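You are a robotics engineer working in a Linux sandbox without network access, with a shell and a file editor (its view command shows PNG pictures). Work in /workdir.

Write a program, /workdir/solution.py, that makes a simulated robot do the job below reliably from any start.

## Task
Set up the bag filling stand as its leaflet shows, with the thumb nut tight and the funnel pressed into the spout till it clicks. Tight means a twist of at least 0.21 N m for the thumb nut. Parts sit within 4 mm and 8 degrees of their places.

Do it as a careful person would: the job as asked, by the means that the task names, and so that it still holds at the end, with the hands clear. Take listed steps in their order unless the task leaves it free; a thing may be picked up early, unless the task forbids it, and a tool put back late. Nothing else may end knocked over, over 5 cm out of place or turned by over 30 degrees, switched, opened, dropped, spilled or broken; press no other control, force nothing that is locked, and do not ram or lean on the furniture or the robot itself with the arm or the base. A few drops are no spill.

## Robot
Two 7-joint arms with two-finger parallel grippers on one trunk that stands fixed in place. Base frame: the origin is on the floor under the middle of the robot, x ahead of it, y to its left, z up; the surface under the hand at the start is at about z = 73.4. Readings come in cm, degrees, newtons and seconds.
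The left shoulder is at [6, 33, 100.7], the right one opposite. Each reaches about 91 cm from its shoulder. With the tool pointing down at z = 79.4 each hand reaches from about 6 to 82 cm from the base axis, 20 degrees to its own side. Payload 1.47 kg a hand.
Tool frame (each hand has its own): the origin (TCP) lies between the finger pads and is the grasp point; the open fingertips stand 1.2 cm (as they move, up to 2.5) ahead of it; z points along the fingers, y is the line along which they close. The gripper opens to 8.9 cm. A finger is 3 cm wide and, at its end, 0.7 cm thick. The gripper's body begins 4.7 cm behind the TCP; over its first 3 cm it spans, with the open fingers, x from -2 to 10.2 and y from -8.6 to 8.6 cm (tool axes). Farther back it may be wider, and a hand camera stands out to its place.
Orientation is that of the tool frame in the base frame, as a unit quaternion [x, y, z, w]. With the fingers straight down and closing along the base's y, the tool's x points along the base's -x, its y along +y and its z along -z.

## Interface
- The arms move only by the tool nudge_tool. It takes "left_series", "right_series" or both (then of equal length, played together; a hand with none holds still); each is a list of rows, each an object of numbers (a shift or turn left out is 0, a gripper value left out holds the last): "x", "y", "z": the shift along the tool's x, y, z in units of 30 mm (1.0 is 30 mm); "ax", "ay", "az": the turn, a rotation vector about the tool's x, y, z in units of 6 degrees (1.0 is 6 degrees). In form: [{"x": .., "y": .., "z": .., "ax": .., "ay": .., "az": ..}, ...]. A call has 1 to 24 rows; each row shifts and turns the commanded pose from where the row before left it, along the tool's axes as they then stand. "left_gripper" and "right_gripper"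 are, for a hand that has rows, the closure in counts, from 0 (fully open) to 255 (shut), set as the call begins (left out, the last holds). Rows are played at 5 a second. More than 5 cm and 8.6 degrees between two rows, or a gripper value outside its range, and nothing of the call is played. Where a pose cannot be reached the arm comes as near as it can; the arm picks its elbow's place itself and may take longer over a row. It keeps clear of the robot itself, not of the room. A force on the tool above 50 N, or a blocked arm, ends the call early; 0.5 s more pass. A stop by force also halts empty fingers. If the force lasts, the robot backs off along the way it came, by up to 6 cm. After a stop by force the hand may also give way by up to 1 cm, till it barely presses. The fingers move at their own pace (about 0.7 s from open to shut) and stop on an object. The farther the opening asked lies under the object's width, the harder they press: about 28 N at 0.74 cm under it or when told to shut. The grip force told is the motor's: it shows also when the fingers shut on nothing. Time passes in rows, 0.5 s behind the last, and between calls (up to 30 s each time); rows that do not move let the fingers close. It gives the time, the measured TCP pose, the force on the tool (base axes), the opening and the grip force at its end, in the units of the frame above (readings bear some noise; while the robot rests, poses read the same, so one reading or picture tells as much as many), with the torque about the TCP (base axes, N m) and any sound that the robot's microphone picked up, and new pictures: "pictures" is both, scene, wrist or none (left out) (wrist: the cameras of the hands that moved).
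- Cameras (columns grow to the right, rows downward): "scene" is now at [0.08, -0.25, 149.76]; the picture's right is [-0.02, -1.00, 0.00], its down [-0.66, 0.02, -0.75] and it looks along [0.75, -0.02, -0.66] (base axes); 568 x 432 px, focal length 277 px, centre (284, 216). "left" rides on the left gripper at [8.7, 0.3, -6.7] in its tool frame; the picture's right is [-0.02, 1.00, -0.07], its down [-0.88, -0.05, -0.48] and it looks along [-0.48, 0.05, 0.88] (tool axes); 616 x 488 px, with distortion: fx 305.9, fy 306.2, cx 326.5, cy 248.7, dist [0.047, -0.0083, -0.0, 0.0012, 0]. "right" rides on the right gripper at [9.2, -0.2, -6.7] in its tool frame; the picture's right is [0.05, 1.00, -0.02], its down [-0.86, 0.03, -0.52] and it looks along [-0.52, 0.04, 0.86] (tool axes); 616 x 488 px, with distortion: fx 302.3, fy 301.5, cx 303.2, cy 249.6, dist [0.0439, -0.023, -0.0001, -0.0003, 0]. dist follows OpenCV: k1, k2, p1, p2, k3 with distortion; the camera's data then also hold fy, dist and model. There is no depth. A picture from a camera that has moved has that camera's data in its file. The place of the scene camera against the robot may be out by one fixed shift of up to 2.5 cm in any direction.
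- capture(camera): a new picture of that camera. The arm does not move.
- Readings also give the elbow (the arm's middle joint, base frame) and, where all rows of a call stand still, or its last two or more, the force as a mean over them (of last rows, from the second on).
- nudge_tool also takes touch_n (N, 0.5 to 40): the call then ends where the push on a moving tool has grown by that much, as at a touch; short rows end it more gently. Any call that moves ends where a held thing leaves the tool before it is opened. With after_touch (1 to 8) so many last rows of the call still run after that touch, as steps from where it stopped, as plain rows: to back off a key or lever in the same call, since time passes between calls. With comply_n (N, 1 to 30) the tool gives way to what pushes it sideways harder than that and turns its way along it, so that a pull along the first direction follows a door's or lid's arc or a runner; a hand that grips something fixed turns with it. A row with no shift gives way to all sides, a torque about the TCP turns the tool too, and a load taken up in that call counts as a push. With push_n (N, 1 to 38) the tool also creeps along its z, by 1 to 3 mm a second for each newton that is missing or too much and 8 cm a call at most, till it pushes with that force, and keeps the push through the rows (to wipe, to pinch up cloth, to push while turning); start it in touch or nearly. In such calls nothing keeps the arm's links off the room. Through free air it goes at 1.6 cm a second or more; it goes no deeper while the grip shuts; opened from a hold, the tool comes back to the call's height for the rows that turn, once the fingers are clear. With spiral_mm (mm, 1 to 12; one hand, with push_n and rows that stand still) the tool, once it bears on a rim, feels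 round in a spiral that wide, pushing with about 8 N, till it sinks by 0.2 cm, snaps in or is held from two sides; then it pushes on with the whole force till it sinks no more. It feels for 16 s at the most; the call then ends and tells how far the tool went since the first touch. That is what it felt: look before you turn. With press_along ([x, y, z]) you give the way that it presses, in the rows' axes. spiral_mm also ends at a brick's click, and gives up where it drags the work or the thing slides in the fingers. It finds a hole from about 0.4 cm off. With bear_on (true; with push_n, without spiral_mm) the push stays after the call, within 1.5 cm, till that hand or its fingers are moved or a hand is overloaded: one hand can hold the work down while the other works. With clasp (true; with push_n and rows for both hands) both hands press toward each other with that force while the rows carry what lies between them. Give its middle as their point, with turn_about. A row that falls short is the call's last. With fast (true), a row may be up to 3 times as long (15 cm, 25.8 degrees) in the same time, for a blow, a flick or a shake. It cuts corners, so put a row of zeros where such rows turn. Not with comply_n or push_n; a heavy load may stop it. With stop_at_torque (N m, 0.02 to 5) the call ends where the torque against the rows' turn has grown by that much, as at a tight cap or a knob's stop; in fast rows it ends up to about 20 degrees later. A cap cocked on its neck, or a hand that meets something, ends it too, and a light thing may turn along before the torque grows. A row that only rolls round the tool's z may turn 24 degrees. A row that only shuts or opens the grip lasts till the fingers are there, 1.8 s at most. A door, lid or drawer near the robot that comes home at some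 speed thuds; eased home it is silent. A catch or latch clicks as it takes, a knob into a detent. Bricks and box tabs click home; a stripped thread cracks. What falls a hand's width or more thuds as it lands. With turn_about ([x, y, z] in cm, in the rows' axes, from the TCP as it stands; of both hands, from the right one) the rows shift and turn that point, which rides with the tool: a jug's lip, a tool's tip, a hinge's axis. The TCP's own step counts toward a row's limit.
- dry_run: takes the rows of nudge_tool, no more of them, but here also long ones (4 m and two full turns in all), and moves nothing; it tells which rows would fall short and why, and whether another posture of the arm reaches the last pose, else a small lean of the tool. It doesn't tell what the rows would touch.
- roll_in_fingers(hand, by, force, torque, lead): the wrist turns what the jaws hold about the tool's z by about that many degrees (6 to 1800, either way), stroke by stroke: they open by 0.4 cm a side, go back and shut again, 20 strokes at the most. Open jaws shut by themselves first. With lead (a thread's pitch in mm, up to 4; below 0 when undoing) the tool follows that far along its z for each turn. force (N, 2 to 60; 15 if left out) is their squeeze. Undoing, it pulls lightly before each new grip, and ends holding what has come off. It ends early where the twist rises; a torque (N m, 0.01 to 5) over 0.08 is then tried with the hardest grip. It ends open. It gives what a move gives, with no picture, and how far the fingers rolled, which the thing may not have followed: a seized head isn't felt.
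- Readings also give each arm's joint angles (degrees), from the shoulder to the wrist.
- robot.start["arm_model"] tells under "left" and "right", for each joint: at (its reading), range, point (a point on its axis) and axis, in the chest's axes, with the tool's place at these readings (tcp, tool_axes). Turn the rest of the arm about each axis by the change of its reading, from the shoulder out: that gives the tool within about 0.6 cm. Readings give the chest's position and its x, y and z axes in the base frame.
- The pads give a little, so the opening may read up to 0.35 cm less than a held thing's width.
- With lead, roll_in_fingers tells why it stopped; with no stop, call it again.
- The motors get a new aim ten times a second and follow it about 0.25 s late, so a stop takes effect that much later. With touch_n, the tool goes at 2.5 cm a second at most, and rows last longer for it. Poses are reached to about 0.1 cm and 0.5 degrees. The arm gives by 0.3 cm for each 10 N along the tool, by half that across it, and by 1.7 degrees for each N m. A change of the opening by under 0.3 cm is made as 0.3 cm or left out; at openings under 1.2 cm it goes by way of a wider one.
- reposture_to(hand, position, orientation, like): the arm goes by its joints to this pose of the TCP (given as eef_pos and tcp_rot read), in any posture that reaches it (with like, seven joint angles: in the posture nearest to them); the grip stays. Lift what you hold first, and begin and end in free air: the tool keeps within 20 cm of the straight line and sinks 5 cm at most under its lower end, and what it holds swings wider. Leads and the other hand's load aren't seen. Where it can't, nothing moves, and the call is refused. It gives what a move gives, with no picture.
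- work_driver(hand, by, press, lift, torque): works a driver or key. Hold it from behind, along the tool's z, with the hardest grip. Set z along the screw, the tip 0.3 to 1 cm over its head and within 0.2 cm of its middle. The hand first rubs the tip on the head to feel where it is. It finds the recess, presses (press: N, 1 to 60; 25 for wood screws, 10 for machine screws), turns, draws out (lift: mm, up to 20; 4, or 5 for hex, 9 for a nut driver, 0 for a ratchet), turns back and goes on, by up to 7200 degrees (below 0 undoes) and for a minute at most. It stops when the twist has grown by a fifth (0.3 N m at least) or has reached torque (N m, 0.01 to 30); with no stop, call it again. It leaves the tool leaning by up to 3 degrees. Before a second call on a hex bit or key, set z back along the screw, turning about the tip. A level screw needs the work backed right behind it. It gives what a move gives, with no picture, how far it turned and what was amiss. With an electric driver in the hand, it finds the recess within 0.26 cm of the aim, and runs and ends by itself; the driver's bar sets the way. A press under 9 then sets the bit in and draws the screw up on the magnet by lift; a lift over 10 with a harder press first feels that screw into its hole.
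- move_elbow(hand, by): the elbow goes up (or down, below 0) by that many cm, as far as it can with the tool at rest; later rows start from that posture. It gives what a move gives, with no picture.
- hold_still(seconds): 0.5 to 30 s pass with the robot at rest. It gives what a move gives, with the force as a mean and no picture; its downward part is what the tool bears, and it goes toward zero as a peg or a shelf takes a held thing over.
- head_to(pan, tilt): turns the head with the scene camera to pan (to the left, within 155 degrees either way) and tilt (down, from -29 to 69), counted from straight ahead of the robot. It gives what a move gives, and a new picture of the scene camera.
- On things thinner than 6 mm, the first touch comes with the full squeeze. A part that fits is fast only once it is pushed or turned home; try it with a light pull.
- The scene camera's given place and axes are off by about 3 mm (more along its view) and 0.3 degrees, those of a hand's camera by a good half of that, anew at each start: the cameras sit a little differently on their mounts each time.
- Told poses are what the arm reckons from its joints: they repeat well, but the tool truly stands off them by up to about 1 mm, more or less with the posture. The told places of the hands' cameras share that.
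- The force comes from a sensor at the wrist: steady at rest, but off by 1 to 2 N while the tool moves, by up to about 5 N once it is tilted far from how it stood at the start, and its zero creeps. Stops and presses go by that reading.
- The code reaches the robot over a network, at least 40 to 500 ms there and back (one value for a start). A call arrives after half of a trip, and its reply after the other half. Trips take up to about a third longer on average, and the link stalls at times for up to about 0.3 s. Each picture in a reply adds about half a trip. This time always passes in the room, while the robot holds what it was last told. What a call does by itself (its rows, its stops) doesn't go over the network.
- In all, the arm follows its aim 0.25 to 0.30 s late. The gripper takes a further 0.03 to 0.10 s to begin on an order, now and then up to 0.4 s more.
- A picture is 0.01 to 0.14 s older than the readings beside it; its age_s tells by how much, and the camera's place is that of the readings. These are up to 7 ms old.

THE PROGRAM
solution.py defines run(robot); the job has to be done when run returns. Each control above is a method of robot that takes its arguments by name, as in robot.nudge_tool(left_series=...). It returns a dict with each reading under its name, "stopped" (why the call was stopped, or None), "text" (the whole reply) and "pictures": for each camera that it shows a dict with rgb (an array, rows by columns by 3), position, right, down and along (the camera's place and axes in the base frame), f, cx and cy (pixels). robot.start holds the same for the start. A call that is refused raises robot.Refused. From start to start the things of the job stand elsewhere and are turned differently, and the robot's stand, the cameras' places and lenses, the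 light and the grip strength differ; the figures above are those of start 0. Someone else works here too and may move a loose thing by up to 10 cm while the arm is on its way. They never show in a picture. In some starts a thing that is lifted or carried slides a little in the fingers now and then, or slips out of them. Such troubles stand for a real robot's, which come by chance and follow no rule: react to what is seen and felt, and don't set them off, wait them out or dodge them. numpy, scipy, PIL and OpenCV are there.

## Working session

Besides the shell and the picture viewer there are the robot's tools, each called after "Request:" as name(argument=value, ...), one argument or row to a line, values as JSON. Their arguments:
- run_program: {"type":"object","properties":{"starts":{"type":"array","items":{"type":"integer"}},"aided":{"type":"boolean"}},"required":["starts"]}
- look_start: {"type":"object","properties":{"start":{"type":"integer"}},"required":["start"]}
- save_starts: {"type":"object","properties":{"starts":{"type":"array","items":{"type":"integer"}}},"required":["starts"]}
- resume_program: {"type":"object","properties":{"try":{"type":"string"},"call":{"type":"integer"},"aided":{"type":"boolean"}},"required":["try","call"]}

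Start 0 reads:
t: 0.0
left_eef_pos: [42.74, 17.97, 104.67]
left_tcp_rot: [-0.001, 1.0, 0.0, 0.0]
left_ft_force: [0.0, 0.0, -0.1]
left_wrist_torque: [0.01, 0.0, 0.0]
left_width: 8.87
left_grip_force: 0.1
left_joint angles: [72.9, -22.8, -42.3, 119.8, -15.5, 77.9, -143.7]
left_elbow: [7.11, 41.49, 129.21]
right_eef_pos: [59.47, -29.85, 99.2]
right_tcp_rot: [0.0, 1.0, 0.0, 0.001]
right_ft_force: [-0.1, 0.0, 0.1]
right_wrist_torque: [0.0, -0.02, 0.0]
right_width: 8.87
right_grip_force: 0.0
right_joint angles: [-56.5, 30.2, 74.9, 96.9, -30.0, 76.4, -156.2]
right_elbow: [18.99, -43.5, 125.29]
chest position: [-0.02, -0.01, 100.71]
chest axes: [[1.0, 0.0001, 0.0], [-0.0001, 1.0, 0.0], [0.0, 0.0, 1.0]]
head pan, tilt: [-1.4, 41.4]
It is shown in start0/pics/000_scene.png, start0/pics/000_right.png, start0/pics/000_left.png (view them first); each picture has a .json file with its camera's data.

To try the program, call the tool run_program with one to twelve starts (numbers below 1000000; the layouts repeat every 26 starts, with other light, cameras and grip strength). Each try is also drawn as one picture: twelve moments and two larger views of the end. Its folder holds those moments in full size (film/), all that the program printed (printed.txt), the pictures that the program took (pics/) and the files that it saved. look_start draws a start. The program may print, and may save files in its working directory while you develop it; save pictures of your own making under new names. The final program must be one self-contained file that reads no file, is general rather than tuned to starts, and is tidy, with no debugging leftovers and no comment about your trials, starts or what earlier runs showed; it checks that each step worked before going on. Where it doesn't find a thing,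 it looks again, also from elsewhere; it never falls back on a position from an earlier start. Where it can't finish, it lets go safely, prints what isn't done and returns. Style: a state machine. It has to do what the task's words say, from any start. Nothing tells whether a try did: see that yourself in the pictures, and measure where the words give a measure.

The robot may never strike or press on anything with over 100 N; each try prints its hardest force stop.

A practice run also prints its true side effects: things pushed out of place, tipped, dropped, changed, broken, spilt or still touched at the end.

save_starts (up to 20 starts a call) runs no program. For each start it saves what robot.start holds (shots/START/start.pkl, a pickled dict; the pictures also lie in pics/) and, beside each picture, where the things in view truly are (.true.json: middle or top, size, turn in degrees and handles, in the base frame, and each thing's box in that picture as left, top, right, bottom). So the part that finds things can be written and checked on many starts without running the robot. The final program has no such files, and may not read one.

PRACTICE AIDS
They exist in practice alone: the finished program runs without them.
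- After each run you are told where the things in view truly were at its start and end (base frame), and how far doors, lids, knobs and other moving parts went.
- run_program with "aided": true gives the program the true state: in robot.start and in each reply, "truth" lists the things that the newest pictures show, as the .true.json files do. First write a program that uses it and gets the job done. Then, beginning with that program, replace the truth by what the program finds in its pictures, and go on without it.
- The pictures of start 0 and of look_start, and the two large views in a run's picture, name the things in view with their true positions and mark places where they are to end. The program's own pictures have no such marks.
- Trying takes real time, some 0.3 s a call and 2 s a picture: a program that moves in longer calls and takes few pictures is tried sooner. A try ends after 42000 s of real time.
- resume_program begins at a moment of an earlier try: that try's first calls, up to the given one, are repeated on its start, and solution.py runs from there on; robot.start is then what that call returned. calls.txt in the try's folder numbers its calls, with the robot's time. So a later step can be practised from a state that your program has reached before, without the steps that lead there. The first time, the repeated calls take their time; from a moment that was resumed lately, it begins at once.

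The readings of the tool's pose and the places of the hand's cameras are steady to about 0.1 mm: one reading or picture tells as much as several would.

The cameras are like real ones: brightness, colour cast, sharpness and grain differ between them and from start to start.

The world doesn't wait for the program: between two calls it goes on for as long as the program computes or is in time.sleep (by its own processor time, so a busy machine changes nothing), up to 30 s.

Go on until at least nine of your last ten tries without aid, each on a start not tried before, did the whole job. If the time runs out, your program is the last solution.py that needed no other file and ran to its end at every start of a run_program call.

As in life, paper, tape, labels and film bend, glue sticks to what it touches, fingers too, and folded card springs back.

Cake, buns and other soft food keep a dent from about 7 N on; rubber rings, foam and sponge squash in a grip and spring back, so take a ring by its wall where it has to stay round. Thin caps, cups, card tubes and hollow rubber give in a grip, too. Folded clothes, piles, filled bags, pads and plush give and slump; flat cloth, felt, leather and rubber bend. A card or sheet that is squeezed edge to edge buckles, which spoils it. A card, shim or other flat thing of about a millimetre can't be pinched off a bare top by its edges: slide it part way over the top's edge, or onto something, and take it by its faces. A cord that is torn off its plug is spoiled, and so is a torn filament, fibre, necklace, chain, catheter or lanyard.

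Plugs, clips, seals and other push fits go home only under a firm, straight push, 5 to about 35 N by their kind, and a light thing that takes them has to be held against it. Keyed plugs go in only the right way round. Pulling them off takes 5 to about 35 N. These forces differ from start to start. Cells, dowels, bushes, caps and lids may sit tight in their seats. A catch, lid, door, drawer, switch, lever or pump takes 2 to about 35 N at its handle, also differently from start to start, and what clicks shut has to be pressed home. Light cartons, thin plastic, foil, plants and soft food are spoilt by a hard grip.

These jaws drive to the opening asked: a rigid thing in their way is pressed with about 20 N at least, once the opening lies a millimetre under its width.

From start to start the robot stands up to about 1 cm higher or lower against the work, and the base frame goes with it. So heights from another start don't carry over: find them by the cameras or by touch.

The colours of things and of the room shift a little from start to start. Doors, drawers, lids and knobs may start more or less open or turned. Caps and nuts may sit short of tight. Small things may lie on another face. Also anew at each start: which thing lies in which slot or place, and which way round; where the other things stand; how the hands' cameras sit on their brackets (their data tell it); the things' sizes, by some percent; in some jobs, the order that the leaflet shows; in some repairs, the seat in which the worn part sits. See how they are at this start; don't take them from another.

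```bash
cd /workdir; ls -laR . | head -50; cat start0/pics/*.json; nproc; free -g; python3 -c "import cv2, scipy, numpy; print(cv2.__version__, scipy.__version__, numpy.__version__)"; pip list 2>/dev/null
```

```text
.:
total 16
drwxr-xr-x  4 agent agent 4096 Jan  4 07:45 .
drwxr-xr-x 22 root  root  4096 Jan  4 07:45 ..
drwxr-xr-x  2 agent agent 4096 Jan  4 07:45 pics
drwxr-xr-x  3 agent agent 4096 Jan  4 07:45 start0

./pics:
total 8
drwxr-xr-x 2 agent agent 4096 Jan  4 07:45 .
drwxr-xr-x 4 agent agent 4096 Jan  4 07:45 ..

./start0:
total 12
drwxr-xr-x 3 agent agent 4096 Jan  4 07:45 .
drwxr-xr-x 4 agent agent 4096 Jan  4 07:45 ..
drwxr-xr-x 2 agent agent 4096 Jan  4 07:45 pics

./start0/pics:
total 1004
drwxr-xr-x 2 agent agent   4096 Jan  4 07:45 .
drwxr-xr-x 3 agent agent   4096 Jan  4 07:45 ..
-rw-r--r-- 1 agent agent    271 Jan  1  1970 000_left.json
-rw-r--r-- 1 agent agent 356617 Jan  1  1970 000_left.png
-rw-r--r-- 1 agent agent    272 Jan  1  1970 000_right.json
-rw-r--r-- 1 agent agent 357536 Jan  1  1970 000_right.png
-rw-r--r-- 1 agent agent    194 Jan  1  1970 000_scene.json
-rw-r--r-- 1 agent agent 282933 Jan  1  1970 000_scene.png
{"position": [34.02, 18.32, 111.41], "right": [0.0182, 0.9978, 0.0651], "down": [0.8765, -0.0473, 0.4792], "along": [0.4812, 0.0484, -0.8753], "f": 305.9, "cx": 326.5, "cy": 248.7, "fy": 306.2, "dist": [0.047, -0.0083, -0.0, 0.0012, 0], "model": "radial", "age_s": 0.034}{"position": [50.1, -30.01, 105.8], "right": [-0.0496, 0.9985, 0.0203], "down": [0.8543, 0.0319, 0.519], "along": [0.5175, 0.043, -0.8546], "f": 302.3, "cx": 303.2, "cy": 249.6, "fy": 301.5, "dist": [0.0439, -0.023, -0.0001, -0.0003, 0], "model": "radial", "age_s": 0.048}{"position": [0.08, -0.25, 149.76], "right": [-0.0244, -0.9997, 0.0], "down": [-0.6613, 0.0161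, -0.75], "along": [0.7498, -0.0183, -0.6615], "f": 277.4, "cx": 284.0, "cy": 216.0, "age_s": 0.021}2
               total        used        free      shared  buff/cache   available
Mem:               3           0           3           0           0           3
Swap:              0           0           0
4.12.0 1.16.1 2.3.5
```

View /workdir/start0/pics/000_scene.png

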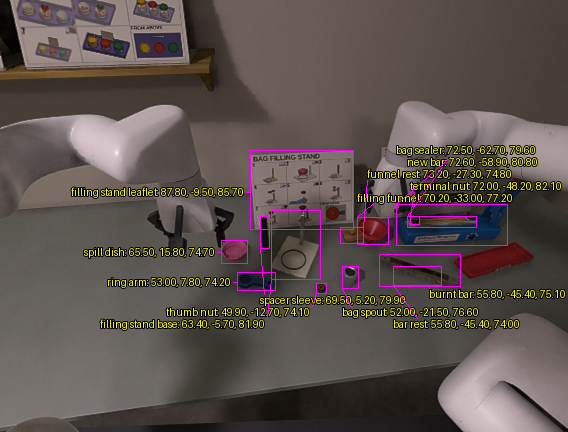

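View /workdir/start0/pics/000_right.png

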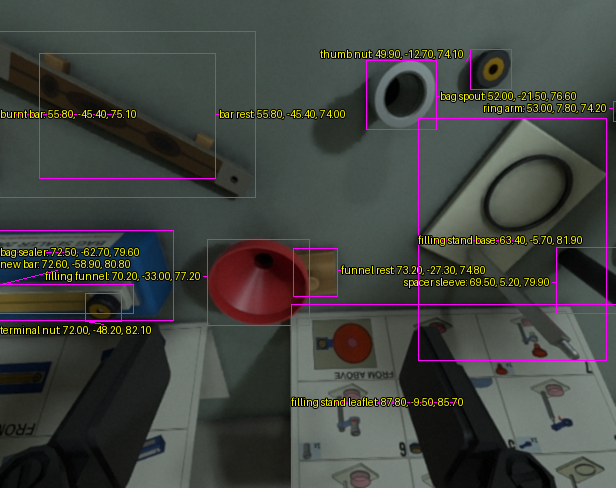

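View /workdir/start0/pics/000_left.png

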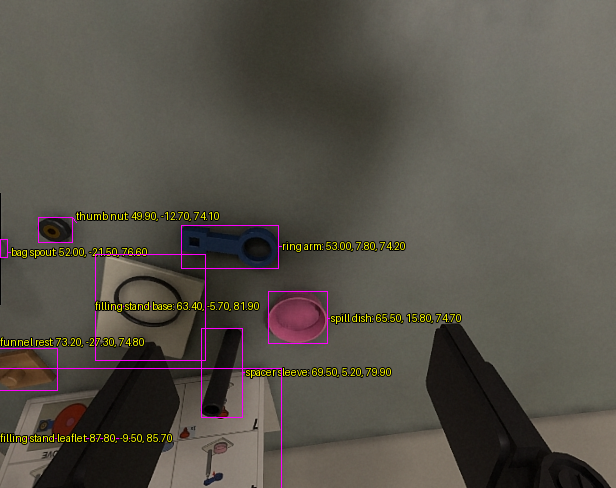

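Request:
save_starts(
  starts=[0,1,2,3,4,5,6,7,8,9,10,11,12],
)

```text
shots/0: start.pkl, pics/000_scene.true.json, pics/000_right.true.json, pics/000_left.true.json
shots/1: start.pkl, pics/000_scene.true.json, pics/000_right.true.json, pics/000_left.true.json
shots/2: start.pkl, pics/000_scene.true.json, pics/000_right.true.json, pics/000_left.true.json
shots/3: start.pkl, pics/000_scene.true.json, pics/000_right.true.json, pics/000_left.true.json
shots/4: start.pkl, pics/000_scene.true.json, pics/000_right.true.json, pics/000_left.true.json
shots/5: start.pkl, pics/000_scene.true.json, pics/000_right.true.json, pics/000_left.true.json
shots/6: start.pkl, pics/000_scene.true.json, pics/000_right.true.json, pics/000_left.true.json
shots/7: start.pkl, pics/000_scene.true.json, pics/000_right.true.json, pics/000_left.true.json
shots/8: start.pkl, pics/000_scene.true.json, pics/000_right.true.json, pics/000_left.true.json
shots/9: start.pkl, pics/000_scene.true.json, pics/000_right.true.json, pics/000_left.true.json
shots/10: start.pkl, pics/000_scene.true.json, pics/000_right.true.json, pics/000_left.true.json
shots/11: start.pkl, 
shots/12: start.pkl, pics/000_scene.true.json, pics/000_right.true.json, pics/000_left.true.json
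```

Request:
look_start(
  start=1,
)

```text
t: 0.0
left_eef_pos: [45.89, 18.02, 102.61]
left_tcp_rot: [0.0, 1.0, 0.0, 0.0]
left_ft_force: [0.1, 0.0, 0.1]
left_wrist_torque: [-0.01, 0.01, 0.0]
left_width: 8.87
left_grip_force: 0.1
left_joint angles: [76.2, -16.3, -49.6, 117.6, -12.9, 73.5, -148.5]
left_elbow: [8.7, 38.8, 129.79]
right_eef_pos: [41.9, -19.65, 103.36]
right_tcp_rot: [0.0, 1.0, 0.0, 0.0]
right_ft_force: [0.0, 0.1, 0.0]
right_wrist_torque: [-0.01, 0.0, 0.0]
right_width: 8.87
right_grip_force: 0.1
right_joint angles: [65.6, -24.5, -37.8, 124.3, -15.2, 75.9, -145.8]
right_elbow: [5.5, -41.9, 129.12]
chest position: [0.0, 0.02, 100.71]
chest axes: [[1.0, 0.0, 0.0], [0.0, 1.0, 0.0], [0.0, 0.0, 1.0]]
head pan, tilt: [-15.3, 50.9]
pictures: runs/002_start1/pics/000_scene.png, runs/002_start1/pics/000_right.png, runs/002_start1/pics/000_left.png
```

```bash
cd /workdir; cat shots/0/pics/000_scene.true.json; echo; cat shots/0/pics/000_right.true.json | head -c 3000; ls -la shots/0 shots/0/pics shots/11 shots/11/pics; python3 -c "
import pickle
d=pickle.load(open('shots/0/start.pkl','rb'))
for k,v in d.items():
    if k=='pictures':
        for c,p in v.items(): print(c,{a:(b if a!='rgb' else b.shape) for a,b in p.items()})
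    else: print(k,':',v)
"
```

```text
{"time_s": 0.0, "things": [{"name": "spill dish", "centre": [65.5, 15.8, 74.7], "size": [8.8, 8.8, 2.5], "yaw": 63.0, "tilt": 0, "foot_top_z": [73.4, 75.9], "box": [221, 240, 247, 263]}, {"name": "spacer sleeve", "centre": [69.5, 5.2, 79.9], "size": [2.6, 2.6, 12.9], "yaw": -119.0, "tilt": 0, "foot_top_z": [73.4, 86.3], "box": [260, 216, 269, 248]}, {"name": "ring arm", "centre": [53.0, 7.8, 74.2], "size": [5.3, 12.1, 1.5], "yaw": 168.0, "tilt": 0, "foot_top_z": [73.4, 74.9], "box": [237, 272, 275, 290]}, {"name": "bag spout", "centre": [52.0, -21.5, 76.6], "size": [4.6, 4.6, 6.3], "yaw": 6.0, "tilt": 0, "foot_top_z": [73.4, 79.7], "box": [342, 266, 358, 288]}, {"name": "thumb nut", "centre": [49.9, -12.7, 74.1], "size": [3.1, 2.9, 1.4], "yaw": 109.0, "tilt": 0, "foot_top_z": [73.4, 74.8], "box": [316, 283, 326, 293]}, {"name": "filling funnel", "centre": [70.2, -33.0, 77.2], "size": [10.3, 10.3, 7.6], "yaw": -30.0, "tilt": 0, "foot_top_z": [73.4, 81.0], "box": [357, 217, 388, 244]}, {"name": "terminal nut", "centre": [72.0, -48.2, 82.1], "size": [3.0, 2.8, 1.6], "yaw": -87.0, "tilt": 0, "foot_top_z": [81.3, 82.9], "box": [410, 216, 419, 224]}, {"name": "funnel rest", "centre": [73.2, -27.3, 74.8], "size": [6.7, 6.7, 2.9], "yaw": -81.0, "tilt": 0, "foot_top_z": [73.4, 76.3], "box": [340, 227, 363, 243]}, {"name": "burnt bar", "centre": [55.8, -45.4, 75.1], "size": [24.6, 2.6, 1.1], "yaw": -117.0, "tilt": 0, "foot_top_z": [74.5, 75.6], "box": [379, 254, 460, 286]}, {"name": "bar rest", "centre": [55.8, -45.4, 74.0], "size": [14.7, 4.2, 1.1], "yaw": -117.0, "tilt": 0, "foot_top_z": [73.4, 74.5], "box": [393, 266, 441, 285]}, {"name": "filling stand base", "centre": [63.4, -5.7, 81.9], "size": [12.4, 15.7, 17.0], "yaw": -114.0, "tilt":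 0, "foot_top_z": [73.4, 90.4], "box": [271, 210, 320, 279]}, {"name": "new bar", "centre": [72.6, -58.9, 80.8], "size": [24.6, 2.6, 1.1], "yaw": -87.0, "tilt": 0, "foot_top_z": [80.2, 81.3], "box": [407, 216, 476, 227]}, {"name": "filling stand leaflet", "centre": [87.8, -9.5, 85.7], "size": [39.0, 17.9, 24.6], "yaw": -86.0, "tilt": 0, "foot_top_z": [73.4, 98.0], "box": [250, 150, 353, 229]}, {"name": "bag sealer", "centre": [72.5, -62.7, 79.6], "size": [35.4, 9.6, 12.4], "yaw": -87.0, "tilt": 0, "foot_top_z": [73.4, 85.8], "box": [396, 204, 507, 245]}]}
{"time_s": 0.0, "things": [{"name": "spill dish", "centre": [65.5, 15.8, 74.7], "size": [8.8, 8.8, 2.5], "yaw": 63.0, "tilt": 0, "foot_top_z": [73.4, 75.9]}, {"name": "spacer sleeve", "centre": [69.5, 5.2, 79.9], "size": [2.6, 2.6, 12.9], "yaw": -119.0, "tilt": 0, "foot_top_z": [73.4, 86.3], "box": [556, 247, 624, 313]}, {"name": "ring arm", "centre": [53.0, 7.8, 74.2], "size": [5.3, 12.1, 1.5], "yaw": 168.0, "tilt": 0, "foot_top_z": [73.4, 74.9], "box": [613, 101, 624, 121]}, {"name": "bag spout", "centre": [52.0, -21.5, 76.6], "size": [4.6, 4.6, 6.3], "yaw": 6.0, "tilt": 0, "foot_top_z": [73.4, 79.7], "box": [366, 60, 436, 129]}, {"name": "thumb nut", "centre": [49.9, -12.7, 74.1], "size": [3.1, 2.9, 1.4], "yaw": 109.0, "tilt": 0, "foot_top_z": [73.4, 74.8], "box": [470, 49, 511, 89]}, {"name": "filling funnel", "centre": [70.2, -33.0, 77.2], "size": [10.3, 10.3, 7.6], "yaw": -30.0, "tilt": 0, "foot_top_z": [73.4, 81.0], "box": [207, 239, 309, 325]}, {"name": "terminal nut", "centre": [72.0, -48.2, 82.1], "size": [3.0, 2.8, 1.6], "yaw": -87.0, "tilt": 0, "foot_top_z": [81.3, 82.9], "box": [85, 293, 121, 321]}, {"name": "funnel rest", "centre": [73.2, -27.3, 74.8], "size": [6.7, 6.7, 2.9], "yaw": -81.0, "tilt": 0, "foot_top_z":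 [73.4, 76.3], "box": [293, 248, 337, 296]}, {"name": "burnt bar", "centre": [55.8, -45.4, 75.1], "size": [24.6, 2.6, 1.1], "yaw": -117.0, "tilt": 0, "foot_top_z": [74.5, 75.6], "box": [-18, 31, 255, 197]}, {"name": "bar rest", "centre": [55.8, -45.4, 74.0], "size": [14.7, 4.2, 1.1], "yaw": -117.0, "tilt": 0, "foot_top_z": [73.4, 74.5], "box": [39, 53, 215, 178]}, {"name": "filling stand base", "centre": [63.4, -5.7, 81.9], "size": [12.4, 15.7, 17.0], "yaw": -114.0, "tilt": 0, "foot_top_z": [73.4, 90.4], "box": [418, 118, 606, 360]}, {"name": "new bar", "centre": [72.6, -58.9, 80.8], "size": [24.6, 2.6, 1.1], "yaw": -87.0, "tilt": 0, "foot_top_z": [80.2, 81.3], "box": [-18, 284, 133, 313]}, {"name": "filling stand leaflet", "centre": [87.8, -9.5, 85.7], "size": [39.0, 17.9, 24.6], "yaw": -86.0, "tilt": 0, "foot_top_z": [73.4, 98.0], "box": [291, 304, 624, 503]}, {"name": "bag sealer", "centre": [72.5, -62.7, 79.6], "size": [35.4, 9.6, 12.4], "yaw": -87.0, "tilt": 0, "foot_top_z": [73.4, 85.8], "box": [-18, 230, 173, 320]}]}shots/0:
total 2500
drwxr-xr-x  3 agent agent    4096 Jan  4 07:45 .
drwxr-xr-x 15 agent agent    4096 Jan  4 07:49 ..
drwxr-xr-x  2 agent agent    4096 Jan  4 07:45 pics
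-rw-r--r--  1 agent agent 2544700 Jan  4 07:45 start.pkl

shots/0/pics:
total 1004
drwxr-xr-x 2 agent agent   4096 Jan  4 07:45 .
drwxr-xr-x 3 agent agent   4096 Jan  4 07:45 ..
-rw-r--r-- 1 agent agent    271 Jan  1  1970 000_left.json
-rw-r--r-- 1 agent agent 363646 Jan  1  1970 000_left.png
-rw-r--r-- 1 agent agent   2139 Jan  1  1970 000_left.true.json
-rw-r--r-- 1 agent agent    272 Jan  1  1970 000_right.json
-rw-r--r-- 1 agent agent 350950 Jan  1  1970 000_right.png
-rw-r--r-- 1 agent agent   2287 Jan  1  1970 000_right.true.json
-rw-r--r-- 1 agent agent    194 Jan  1  1970 000_scene.json
-rw-r--r-- 1 agent agent 275926 Jan  1  1970 000_scene.png
-rw-r--r-- 1 agent agent   2323 Jan  1  1970 000_scene.true.json

shots/11:
total 2500
drwxr-xr-x  3 agent agent    4096 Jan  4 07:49 .
drwxr-xr-x 15 agent agent    4096 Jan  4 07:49 ..
drwxr-xr-x  2 agent agent    4096 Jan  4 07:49 pics
-rw-r--r--  1 agent agent 2544704 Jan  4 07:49 start.pkl

shots/11/pics:
total 976
drwxr-xr-x 2 agent agent   4096 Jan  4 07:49 .
drwxr-xr-x 3 agent agent   4096 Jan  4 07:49 ..
-rw-r--r-- 1 agent agent    268 Jan  1  1970 000_left.json
-rw-r--r-- 1 agent agent 297814 Jan  1  1970 000_left.png
-rw-r--r-- 1 agent agent    270 Jan  1  1970 000_right.json
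-rw-r--r-- 1 agent agent 345897 Jan  1  1970 000_right.png
-rw-r--r-- 1 agent agent    194 Jan  1  1970 000_scene.json
-rw-r--r-- 1 agent agent 330987 Jan  1  1970 000_scene.png
stopped : None
text : t: 0.0
left_eef_pos: [42.74, 17.97, 104.67]
left_tcp_rot: [-0.001, 1.0, 0.0, 0.0]
left_ft_force: [0.0, 0.0, -0.1]
left_wrist_torque: [0.01, 0.0, 0.0]
left_width: 8.87
left_grip_force: 0.1
left_joint angles: [72.9, -22.8, -42.3, 119.8, -15.5, 77.9, -143.7]
left_elbow: [7.11, 41.49, 129.21]
right_eef_pos: [59.47, -29.85, 99.2]
right_tcp_rot: [0.0, 1.0, 0.0, 0.001]
right_ft_force: [-0.1, 0.0, 0.1]
right_wrist_torque: [0.0, -0.02, 0.0]
right_width: 8.87
right_grip_force: 0.0
right_joint angles: [-56.5, 30.2, 74.9, 96.9, -30.0, 76.4, -156.2]
right_elbow: [18.99, -43.5, 125.29]
chest position: [-0.02, -0.01, 100.71]
chest axes: [[1.0, 0.0001, 0.0], [-0.0001, 1.0, 0.0], [0.0, 0.0, 1.0]]
head pan, tilt: [-1.4, 41.4]
t : 0.0
left_eef_pos : [42.74, 17.97, 104.67]
left_tcp_rot : [-0.001, 1.0, 0.0, 0.0]
left_ft_force : [0.0, 0.0, -0.1]
left_wrist_torque : [0.01, 0.0, 0.0]
left_width : 8.87
left_grip_force : 0.1
left_joint angles : [72.9, -22.8, -42.3, 119.8, -15.5, 77.9, -143.7]
left_elbow : [7.11, 41.49, 129.21]
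right_eef_pos : [59.47, -29.85, 99.2]
right_tcp_rot : [0.0, 1.0, 0.0, 0.001]
right_ft_force : [-0.1, 0.0, 0.1]
right_wrist_torque : [0.0, -0.02, 0.0]
right_width : 8.87
right_grip_force : 0.0
right_joint angles : [-56.5, 30.2, 74.9, 96.9, -30.0, 76.4, -156.2]
right_elbow : [18.99, -43.5, 125.29]
chest position : [-0.02, -0.01, 100.71]
chest axes : [[1.0, 0.0001, 0.0], [-0.0001, 1.0, 0.0], [0.0, 0.0, 1.0]]
head pan, tilt : [-1.4, 41.4]
scene {'position': array([ 8.0000e-02, -2.5000e-01,  1.4976e+02]), 'right': array([-0.0244, -0.9997,  0.    ]), 'down': array([-0.6613,  0.0161, -0.75  ]), 'along': array([ 0.7498, -0.0183, -0.6615]), 'f': 277.4, 'cx': 284.0, 'cy': 216.0, 'age_s': 0.021, 'rgb': (432, 568, 3)}
right {'position': array([ 50.1 , -30.01, 105.8 ]), 'right': array([-0.0496,  0.9985,  0.0203]), 'down': array([0.8543, 0.0319, 0.519 ]), 'along': array([ 0.5175,  0.043 , -0.8546]), 'f': 302.3, 'cx': 303.2, 'cy': 249.6, 'fy': 301.5, 'dist': array([ 0.0439, -0.023 , -0.0001, -0.0003,  0.    ]), 'model': 'radial', 'age_s': 0.048, 'rgb': (488, 616, 3)}
left {'position': array([ 34.02,  18.32, 111.41]), 'right': array([0.0182, 0.9978, 0.0651]), 'down': array([ 0.8765, -0.0473,  0.4792]), 'along': array([ 0.4812,  0.0484, -0.8753]), 'f': 305.9, 'cx': 326.5, 'cy': 248.7, 'fy': 306.2, 'dist': array([ 0.047 , -0.0083, -0.    ,  0.0012,  0.    ]), 'model': 'radial', 'age_s': 0.034, 'rgb': (488, 616, 3)}
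arm_model : {'left': {'at': [72.91, -22.82, -42.35, 119.81, -15.53, 77.92, -143.65], 'range': [[-175.0, 175.0], [-116.0, 118.0], [-175.0, 175.0], [-3.0, 181.0], [-175.0, 175.0], [-95.0, 178.0], [-175.0, 175.0]], 'point': [[6.0, 33.0, 0.0], [6.0, 33.0, 0.0], [2.66, 43.86, 27.01], [7.09, 41.48, 28.51], [36.6, 22.45, 28.64], [36.6, 22.45, 28.64], [42.74, 17.97, 18.94]], 'axis': [[0.0, 0.0, -1.0], [0.9558, 0.2939, 0.0], [0.114, -0.3707, -0.9217], [0.5239, 0.8107, -0.2613], [-0.7891, 0.5775, 0.2095], [0.5907, 0.8069, 0.0005], [-0.0002, -0.0004, 1.0]], 'slides': [False, False, False, False, False, False, False], 'tcp': [42.74, 17.97, 3.96], 'tool_axes': [[-1.0, -0.0025, -0.0002], [-0.0025, 1.0, 0.0004], [0.0002, 0.0004, -1.0]]}, 'right': {'at': [-56.51, 30.18, 74.91, 96.91, -29.98, 76.4, -156.16], 'range': [[-175.0, 175.0], [-116.0, 118.0], [-175.0, 175.0], [-3.0, 181.0], [-175.0, 175.0], [-95.0, 178.0], [-175.0, 175.0]], 'point': [[6.0, -33.0, 0.0], [6.0, -33.0, 0.0], [14.13, -45.28, 25.33], [19.01, -43.47, 24.64], [52.46, -32.91, 23.16], [52.46, -32.91, 23.16], [59.43, -29.84, 13.47]], 'axis': [[0.0, 0.0, 1.0], [0.834, 0.5518, 0.0], [0.2774, -0.4192, 0.8645], [-0.2435, 0.8397, 0.4854], [0.8893, 0.3931, -0.2339], [-0.4044, 0.9146, -0.0006], [0.0013, 0.0, -1.0]], 'slides': [False, False, False, False, False, False, False], 'tcp': [59.45, -29.84, -1.51], 'tool_axes': [[-1.0, -0.0002, -0.0013], [-0.0002, 1.0, 0.0], [0.0013, 0.0, -1.0]]}}
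```

View /workdir/runs/002_start1/pics/000_scene.png

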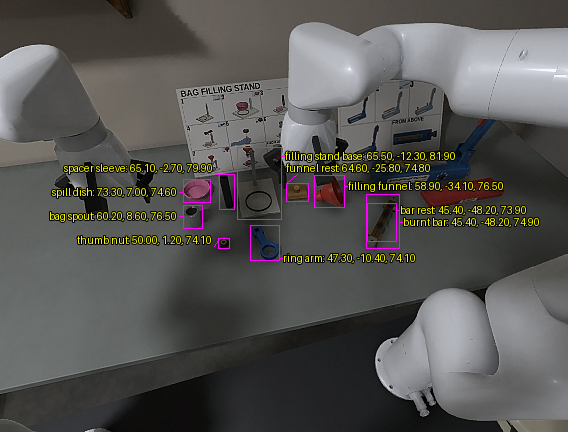

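```bash
cd /workdir; mkdir -p dev; cat > dev/mont.py <<'E'
import sys, cv2, numpy as np
def mont(files, out, cols=3, scale=1.0, labels=None):
    ims=[cv2.imread(f) if isinstance(f,str) else f for f in files]
    h=max(i.shape[0] for i in ims); w=max(i.shape[1] for i in ims)
    rows=(len(ims)+cols-1)//cols
    M=np.zeros((rows*h,cols*w,3),np.uint8)
    for k,i in enumerate(ims):
        r,c=divmod(k,cols); M[r*h:r*h+i.shape[0],c*w:c*w+i.shape[1]]=i
        lab=labels[k] if labels else (files[k][-40:] if isinstance(files[k],str) else '')
        cv2.putText(M,lab,(c*w+3,r*h+14),0,0.45,(0,255,255),1)
    if scale!=1: M=cv2.resize(M,None,fx=scale,fy=scale,interpolation=cv2.INTER_AREA if scale<1 else cv2.INTER_CUBIC)
    cv2.imwrite(out,M)
if __name__=='__main__':
    mont(sys.argv[4:],sys.argv[1],int(sys.argv[2]),float(sys.argv[3]))
E
python3 dev/mont.py dev/m.png 3 1 shots/{2,3,4,5,6,7,8,9,10}/pics/000_scene.png
python3 - <<'E'
import json,glob,pickle
for s in range(13):
    d=pickle.load(open(f'/workdir/shots/{s}/start.pkl','rb'))
    print('==',s,d['left_eef_pos'],d['right_eef_pos'],d['head pan, tilt'], d['left_joint angles'], d['right_joint angles'])
    try: t=json.load(open(f'/workdir/shots/{s}/pics/000_scene.true.json'))
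    except Exception as e: print('none'); continue
    for o in t['things']:
        if o['name'] in('spill dish','spacer sleeve','ring arm','bag spout','thumb nut','filling funnel','funnel rest','filling stand base','filling stand leaflet'):
            print('  ',o['name'][:22].ljust(22),o['centre'],o['size'],o['yaw'],o['tilt'],o['foot_top_z'])
E
```

```text
== 0 [42.74, 17.97, 104.67] [59.47, -29.85, 99.2] [-1.4, 41.4] [72.9, -22.8, -42.3, 119.8, -15.5, 77.9, -143.7] [-56.5, 30.2, 74.9, 96.9, -30.0, 76.4, -156.2]
   spill dish             [65.5, 15.8, 74.7] [8.8, 8.8, 2.5] 63.0 0 [73.4, 75.9]
   spacer sleeve          [69.5, 5.2, 79.9] [2.6, 2.6, 12.9] -119.0 0 [73.4, 86.3]
   ring arm               [53.0, 7.8, 74.2] [5.3, 12.1, 1.5] 168.0 0 [73.4, 74.9]
   bag spout              [52.0, -21.5, 76.6] [4.6, 4.6, 6.3] 6.0 0 [73.4, 79.7]
   thumb nut              [49.9, -12.7, 74.1] [3.1, 2.9, 1.4] 109.0 0 [73.4, 74.8]
   filling funnel         [70.2, -33.0, 77.2] [10.3, 10.3, 7.6] -30.0 0 [73.4, 81.0]
   funnel rest            [73.2, -27.3, 74.8] [6.7, 6.7, 2.9] -81.0 0 [73.4, 76.3]
   filling stand base     [63.4, -5.7, 81.9] [12.4, 15.7, 17.0] -114.0 0 [73.4, 90.4]
   filling stand leaflet  [87.8, -9.5, 85.7] [39.0, 17.9, 24.6] -86.0 0 [73.4, 98.0]
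== 1 [45.89, 18.02, 102.61] [41.9, -19.65, 103.36] [-15.3, 50.9] [76.2, -16.3, -49.6, 117.6, -12.9, 73.5, -148.5] [65.6, -24.5, -37.8, 124.3, -15.2, 75.9, -145.8]
   spill dish             [73.3, 7.0, 74.6] [8.9, 8.9, 2.5] -69.0 0 [73.3, 75.8]
   spacer sleeve          [65.1, -2.7, 79.9] [2.6, 2.6, 13.0] -89.0 0 [73.3, 86.4]
   ring arm               [47.3, -10.4, 74.1] [5.4, 12.3, 1.5] -76.0 0 [73.3, 74.9]
   bag spout              [60.2, 8.6, 76.5] [4.6, 4.6, 6.4] 0.0 0 [73.3, 79.7]
   thumb nut              [50.0, 1.2, 74.1] [3.1, 2.9, 1.4] -86.0 0 [73.3, 74.8]
   filling funnel         [58.9, -34.1, 76.5] [10.4, 10.4, 7.7] -13.0 59 [69.4, 83.6]
   funnel rest            [64.6, -25.8, 74.8] [6.8, 6.8, 2.9] -97.0 0 [73.3, 76.2]
   filling stand base     [65.5, -12.3, 81.9] [12.6, 15.9, 17.2] -93.0 0 [73.3, 90.5]
== 2 [45.87, 27.31, 100.11] [43.89, -14.8, 100.16] [2.9, 53.8] [88.9, -42.5, -63.1, 123.5, -37.5, 81.0, -139.9] [66.6, -13.7, -37.5, 122.5, -8.9, 68.6, -146.8]
   spill dish             [66.8, 24.8, 73.5] [8.8, 8.8, 2.5] 57.0 0 [72.2, 74.7]
   spacer sleeve          [68.8, 9.1, 78.7] [2.6, 2.6, 12.9] -110.0 0 [72.2, 85.1]
   ring arm               [43.9, 24.1, 73.0] [5.3, 12.1, 1.5] 81.0 0 [72.2, 73.8]
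   bag spout              [53.3, 8.2, 75.4] [4.6, 4.6, 6.3] 65.0 0 [72.2, 78.5]
   thumb nut              [42.3, -13.4, 73.0] [3.0, 2.9, 1.4] -16.0 0 [72.2, 73.7]
   filling funnel         [38.0, -6.0, 76.1] [10.3, 10.3, 7.6] -175.0 0 [72.2, 79.9]
   filling stand base     [59.5, -1.6, 80.7] [12.4, 15.7, 17.0] -51.0 0 [72.2, 89.2]
   funnel rest            [68.3, -20.2, 73.7] [6.7, 6.7, 2.9] -123.0 0 [72.2, 75.1]
== 3 [42.91, 33.65, 106.2] [51.24, -3.71, 102.98] [12.2, 52.6] [58.4, -33.6, -44.8, 121.4, -23.2, 84.3, -158.8] [8.9, 13.0, 27.4, 92.0, -6.1, 76.3, -142.8]
   spill dish             [70.6, 23.5, 74.5] [8.8, 8.8, 2.5] 179.0 0 [73.2, 75.7]
   spacer sleeve          [53.5, 20.1, 79.7] [2.6, 2.6, 13.0] -108.0 0 [73.2, 86.2]
   ring arm               [66.1, 36.8, 74.0] [5.4, 12.2, 1.5] 137.0 0 [73.2, 74.8]
   bag spout              [44.8, -0.5, 76.4] [4.6, 4.6, 6.3] -52.0 0 [73.2, 79.6]
   thumb nut              [49.6, -10.0, 74.0] [3.1, 2.9, 1.4] 30.0 0 [73.2, 74.7]
   filling funnel         [61.4, -10.6, 76.4] [10.4, 10.4, 7.7] 102.0 59 [69.3, 83.4]
   filling stand base     [62.0, 7.6, 81.8] [12.5, 15.8, 17.1] -95.0 0 [73.2, 90.3]
   funnel rest            [67.7, -18.1, 74.7] [6.7, 6.7, 2.9] -12.0 0 [73.2, 76.1]
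== 4 [47.35, 37.46, 104.65] [45.44, -8.72, 101.91] [23.7, 47.7] [85.7, -50.0, -62.7, 113.4, -43.0, 93.8, -149.1] [27.8, -2.9, 3.7, 111.5, 0.2, 71.3, -148.6]
   spill dish             [52.6, 34.7, 75.2] [8.7, 8.7, 2.5] -90.0 0 [73.9, 76.4]
   spacer sleeve          [63.2, 28.8, 80.4] [2.6, 2.6, 12.8] -99.0 0 [73.9, 86.8]
   ring arm               [44.2, 20.6, 74.7] [5.3, 12.1, 1.5] 80.0 0 [74.0, 75.5]
   bag spout              [68.9, 32.0, 77.1] [4.6, 4.6, 6.3] 85.0 0 [73.9, 80.2]
   thumb nut              [54.9, -8.8, 74.7] [3.0, 2.9, 1.4] -64.0 0 [73.9, 75.4]
   filling funnel         [50.2, 5.8, 77.7] [10.3, 10.3, 7.6] -111.0 0 [74.0, 81.5]
   funnel rest            [70.9, -8.8, 75.4] [6.6, 6.6, 2.8] -121.0 0 [73.9, 76.8]
   filling stand base     [66.2, 14.0, 82.4] [12.3, 15.7, 16.9] -93.0 0 [73.9, 90.9]
== 5 [42.08, 44.0, 105.18] [46.28, 0.16, 100.6] [14.8, 50.1] [-74.2, -30.5, 44.8, 121.9, 21.3, 81.5, 143.1] [26.4, 9.0, 14.1, 99.9, -2.3, 71.4, -138.9]
   spill dish             [62.8, 36.5, 74.7] [8.6, 8.6, 2.4] 37.0 0 [73.4, 75.9]
   spacer sleeve          [54.1, 24.9, 79.8] [2.5, 2.5, 12.7] -111.0 0 [73.4, 86.1]
   ring arm               [50.2, 34.1, 74.2] [5.3, 11.9, 1.5] -157.0 0 [73.4, 74.9]
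   bag spout              [53.3, 10.7, 76.5] [4.5, 4.5, 6.2] 160.0 0 [73.4, 79.6]
   thumb nut              [65.4, 28.8, 74.1] [3.0, 2.9, 1.4] 147.0 0 [73.4, 74.8]
   filling funnel         [57.7, -3.7, 77.2] [10.1, 10.1, 7.5] -72.0 0 [73.4, 80.9]
   filling stand base     [67.8, 11.4, 81.8] [12.2, 15.5, 16.7] -100.0 0 [73.4, 90.1]
   funnel rest            [69.9, -5.3, 74.8] [6.6, 6.6, 2.8] -126.0 0 [73.4, 76.3]
== 6 [44.58, 12.49, 105.39] [54.3, -29.27, 99.82] [-6.0, 45.8] [47.2, -8.9, -17.8, 111.8, -2.7, 76.6, -149.9] [110.7, -51.7, -77.6, 105.8, -50.1, 89.6, -139.3]
   spill dish             [80.1, 4.1, 73.5] [8.9, 8.9, 2.5] -70.0 0 [72.2, 74.7]
   spacer sleeve          [67.1, -6.8, 78.7] [2.6, 2.6, 13.0] -83.0 0 [72.2, 85.2]
   ring arm               [63.1, 7.6, 73.0] [5.4, 12.2, 1.5] 169.0 0 [72.2, 73.8]
   bag spout              [55.4, -31.0, 75.4] [4.6, 4.6, 6.4] -57.0 0 [72.2, 78.6]
   thumb nut              [74.9, -33.8, 72.9] [3.1, 2.9, 1.4] -145.0 0 [72.2, 73.7]
   filling funnel         [50.3, -12.4, 76.1] [10.4, 10.4, 7.7] -158.0 0 [72.2, 79.9]
   funnel rest            [64.1, -37.5, 73.7] [6.7, 6.7, 2.9] -75.0 0 [72.2, 75.1]
   filling stand base     [66.1, -20.3, 80.8] [12.5, 15.9, 17.1] -127.0 0 [72.2, 89.3]
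   filling stand leaflet  [90.4, -26.5, 84.5] [38.8, 17.8, 24.5] -101.0 0 [72.2, 96.7]
== 7 [43.59, 15.56, 102.47] [37.91, -26.47, 106.36] [-19.8, 52.4] [49.6, -13.4, -22.3, 120.4, -5.3, 72.1, -150.5] [62.3, -39.7, -35.9, 127.7, -22.0, 86.5, -145.4]
   spill dish             [63.9, 15.3, 73.8] [8.7, 8.7, 2.5] -14.0 0 [72.6, 75.1]
   spacer sleeve          [52.0, -4.9, 79.0] [2.6, 2.6, 12.8] -125.0 0 [72.6, 85.4]
   ring arm               [49.5, -22.5, 73.4] [5.3, 12.0, 1.5] 173.0 0 [72.6, 74.1]
   bag spout              [71.6, 5.0, 75.7] [4.5, 4.5, 6.2] -80.0 0 [72.6, 78.9]
   thumb nut              [45.5, -10.8, 73.3] [3.0, 2.9, 1.4] -26.0 0 [72.6, 74.0]
   filling funnel         [67.4, -28.5, 76.4] [10.2, 10.2, 7.6] 11.0 0 [72.6, 80.2]
   filling stand base     [66.3, -9.7, 81.0] [12.3, 15.6, 16.8] -51.0 0 [72.6, 89.4]
== 8 [37.73, 26.83, 106.33] [46.28, -1.56, 105.54] [10.6, 50.9] [66.9, -42.9, -38.4, 127.9, -25.0, 88.3, -142.5] [29.4, 6.2, 9.0, 95.1, -0.8, 78.6, -141.7]
   spill dish             [70.2, 34.3, 74.1] [9.1, 9.1, 2.6] 27.0 0 [72.8, 75.4]
   spacer sleeve          [64.2, 26.4, 79.5] [2.7, 2.7, 13.3] -58.0 0 [72.8, 86.1]
   ring arm               [57.3, 9.4, 73.6] [5.5, 12.5, 1.6] 38.0 0 [72.8, 74.4]
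   bag spout              [59.7, 36.3, 76.1] [4.7, 4.7, 6.5] -51.0 0 [72.8, 79.3]
   thumb nut              [42.0, 17.5, 73.6] [3.2, 3.0, 1.5] 139.0 0 [72.8, 74.3]
   filling funnel         [72.4, -4.3, 76.8] [10.6, 10.6, 7.9] 34.0 0 [72.8, 80.7]
   funnel rest            [69.3, 1.2, 74.3] [6.9, 6.9, 3.0] -116.0 0 [72.8, 75.8]
   filling stand base     [69.2, 16.9, 81.6] [12.8, 16.3, 17.5] -64.0 0 [72.8, 90.4]
== 9 [44.12, 14.08, 98.99] [53.31, -33.79, 101.32] [-1.8, 41.6] [46.4, -9.8, -18.8, 123.2, -3.5, 66.1, -150.7] [102.5, -49.5, -75.3, 106.6, -47.4, 89.9, -145.4]
   spill dish             [65.0, 5.6, 74.8] [9.0, 9.0, 2.5] -74.0 0 [73.6, 76.1]
   spacer sleeve          [73.5, -5.3, 80.2] [2.6, 2.6, 13.2] -99.0 0 [73.6, 86.8]
   ring arm               [64.5, -9.8, 74.4] [5.5, 12.4, 1.6] 89.0 0 [73.6, 75.1]
   bag spout              [54.6, 1.2, 76.8] [4.7, 4.7, 6.5] 18.0 0 [73.6, 80.0]
   thumb nut              [54.9, -19.0, 74.3] [3.1, 3.0, 1.5] 27.0 0 [73.6, 75.0]
   filling funnel         [62.4, -40.0, 77.5] [10.6, 10.6, 7.8] -84.0 0 [73.6, 81.4]
   filling stand base     [69.1, -23.7, 82.3] [12.7, 16.1, 17.4] -103.0 0 [73.6, 91.0]
   funnel rest            [67.3, -48.2, 75.0] [6.8, 6.8, 2.9] -104.0 0 [73.6, 76.5]
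   filling stand leaflet  [89.4, -31.9, 86.7] [41.6, 19.1, 26.3] -105.0 0 [73.6, 99.9]
== 10 [37.28, 12.04, 108.11] [39.43, -24.24, 108.52] [-5.6, 53.4] [43.5, -19.9, -7.9, 117.9, -2.7, 81.8, -143.5] [64.0, -33.9, -35.6, 121.3, -19.0, 87.5, -145.8]
   spill dish             [72.3, 17.8, 74.4] [8.8, 8.8, 2.5] -62.0 0 [73.2, 75.6]
   spacer sleeve          [66.9, 6.5, 79.6] [2.6, 2.6, 12.9] -139.0 0 [73.2, 86.1]
   ring arm               [48.7, -21.3, 73.9] [5.4, 12.1, 1.5] 44.0 0 [73.2, 74.7]
   bag spout              [38.6, 4.1, 76.3] [4.6, 4.6, 6.3] -35.0 0 [73.2, 79.5]
   thumb nut              [37.7, -2.5, 73.9] [3.1, 2.9, 1.4] 133.0 0 [73.2, 74.6]
   filling funnel         [40.7, -10.1, 77.0] [10.3, 10.3, 7.7] 84.0 0 [73.2, 80.8]
   funnel rest            [63.9, -26.8, 74.6] [6.7, 6.7, 2.9] 130.0 180 [73.2, 76.0]
== 11 [44.38, 13.29, 105.59] [42.71, -17.77, 107.13] [-2.2, 51.3] [47.5, -9.9, -18.5, 112.5, -3.3, 76.9, -150.0] [65.6, -20.3, -35.8, 115.9, -11.8, 81.0, -146.6]
none
== 12 [44.26, 13.77, 104.07] [46.0, -19.56, 98.8] [-14.9, 52.1] [47.3, -10.5, -18.9, 115.4, -3.5, 74.6, -150.3] [98.0, -32.0, -67.1, 122.3, -30.6, 73.8, -136.1]
   spill dish             [76.4, 3.4, 75.0] [8.6, 8.6, 2.4] -14.0 0 [73.8, 76.3]
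   spacer sleeve          [64.7, -2.0, 80.1] [2.5, 2.5, 12.6] -107.0 0 [73.8, 86.4]
   ring arm               [52.4, 2.2, 74.6] [5.2, 11.8, 1.5] -104.0 0 [73.8, 75.3]
   bag spout              [58.4, 9.2, 76.9] [4.5, 4.5, 6.1] 177.0 0 [73.8, 80.0]
   thumb nut              [49.4, -7.0, 74.5] [3.0, 2.8, 1.4] -105.0 0 [73.8, 75.2]
   filling funnel         [44.5, -24.0, 77.6] [10.1, 10.1, 7.5] -168.0 0 [73.8, 81.3]
   funnel rest            [62.7, -33.5, 75.2] [6.5, 6.5, 2.8] -85.0 0 [73.8, 76.6]
   filling stand base     [69.1, -12.2, 82.1] [12.1, 15.4, 16.6] -58.0 0 [73.8, 90.4]
```

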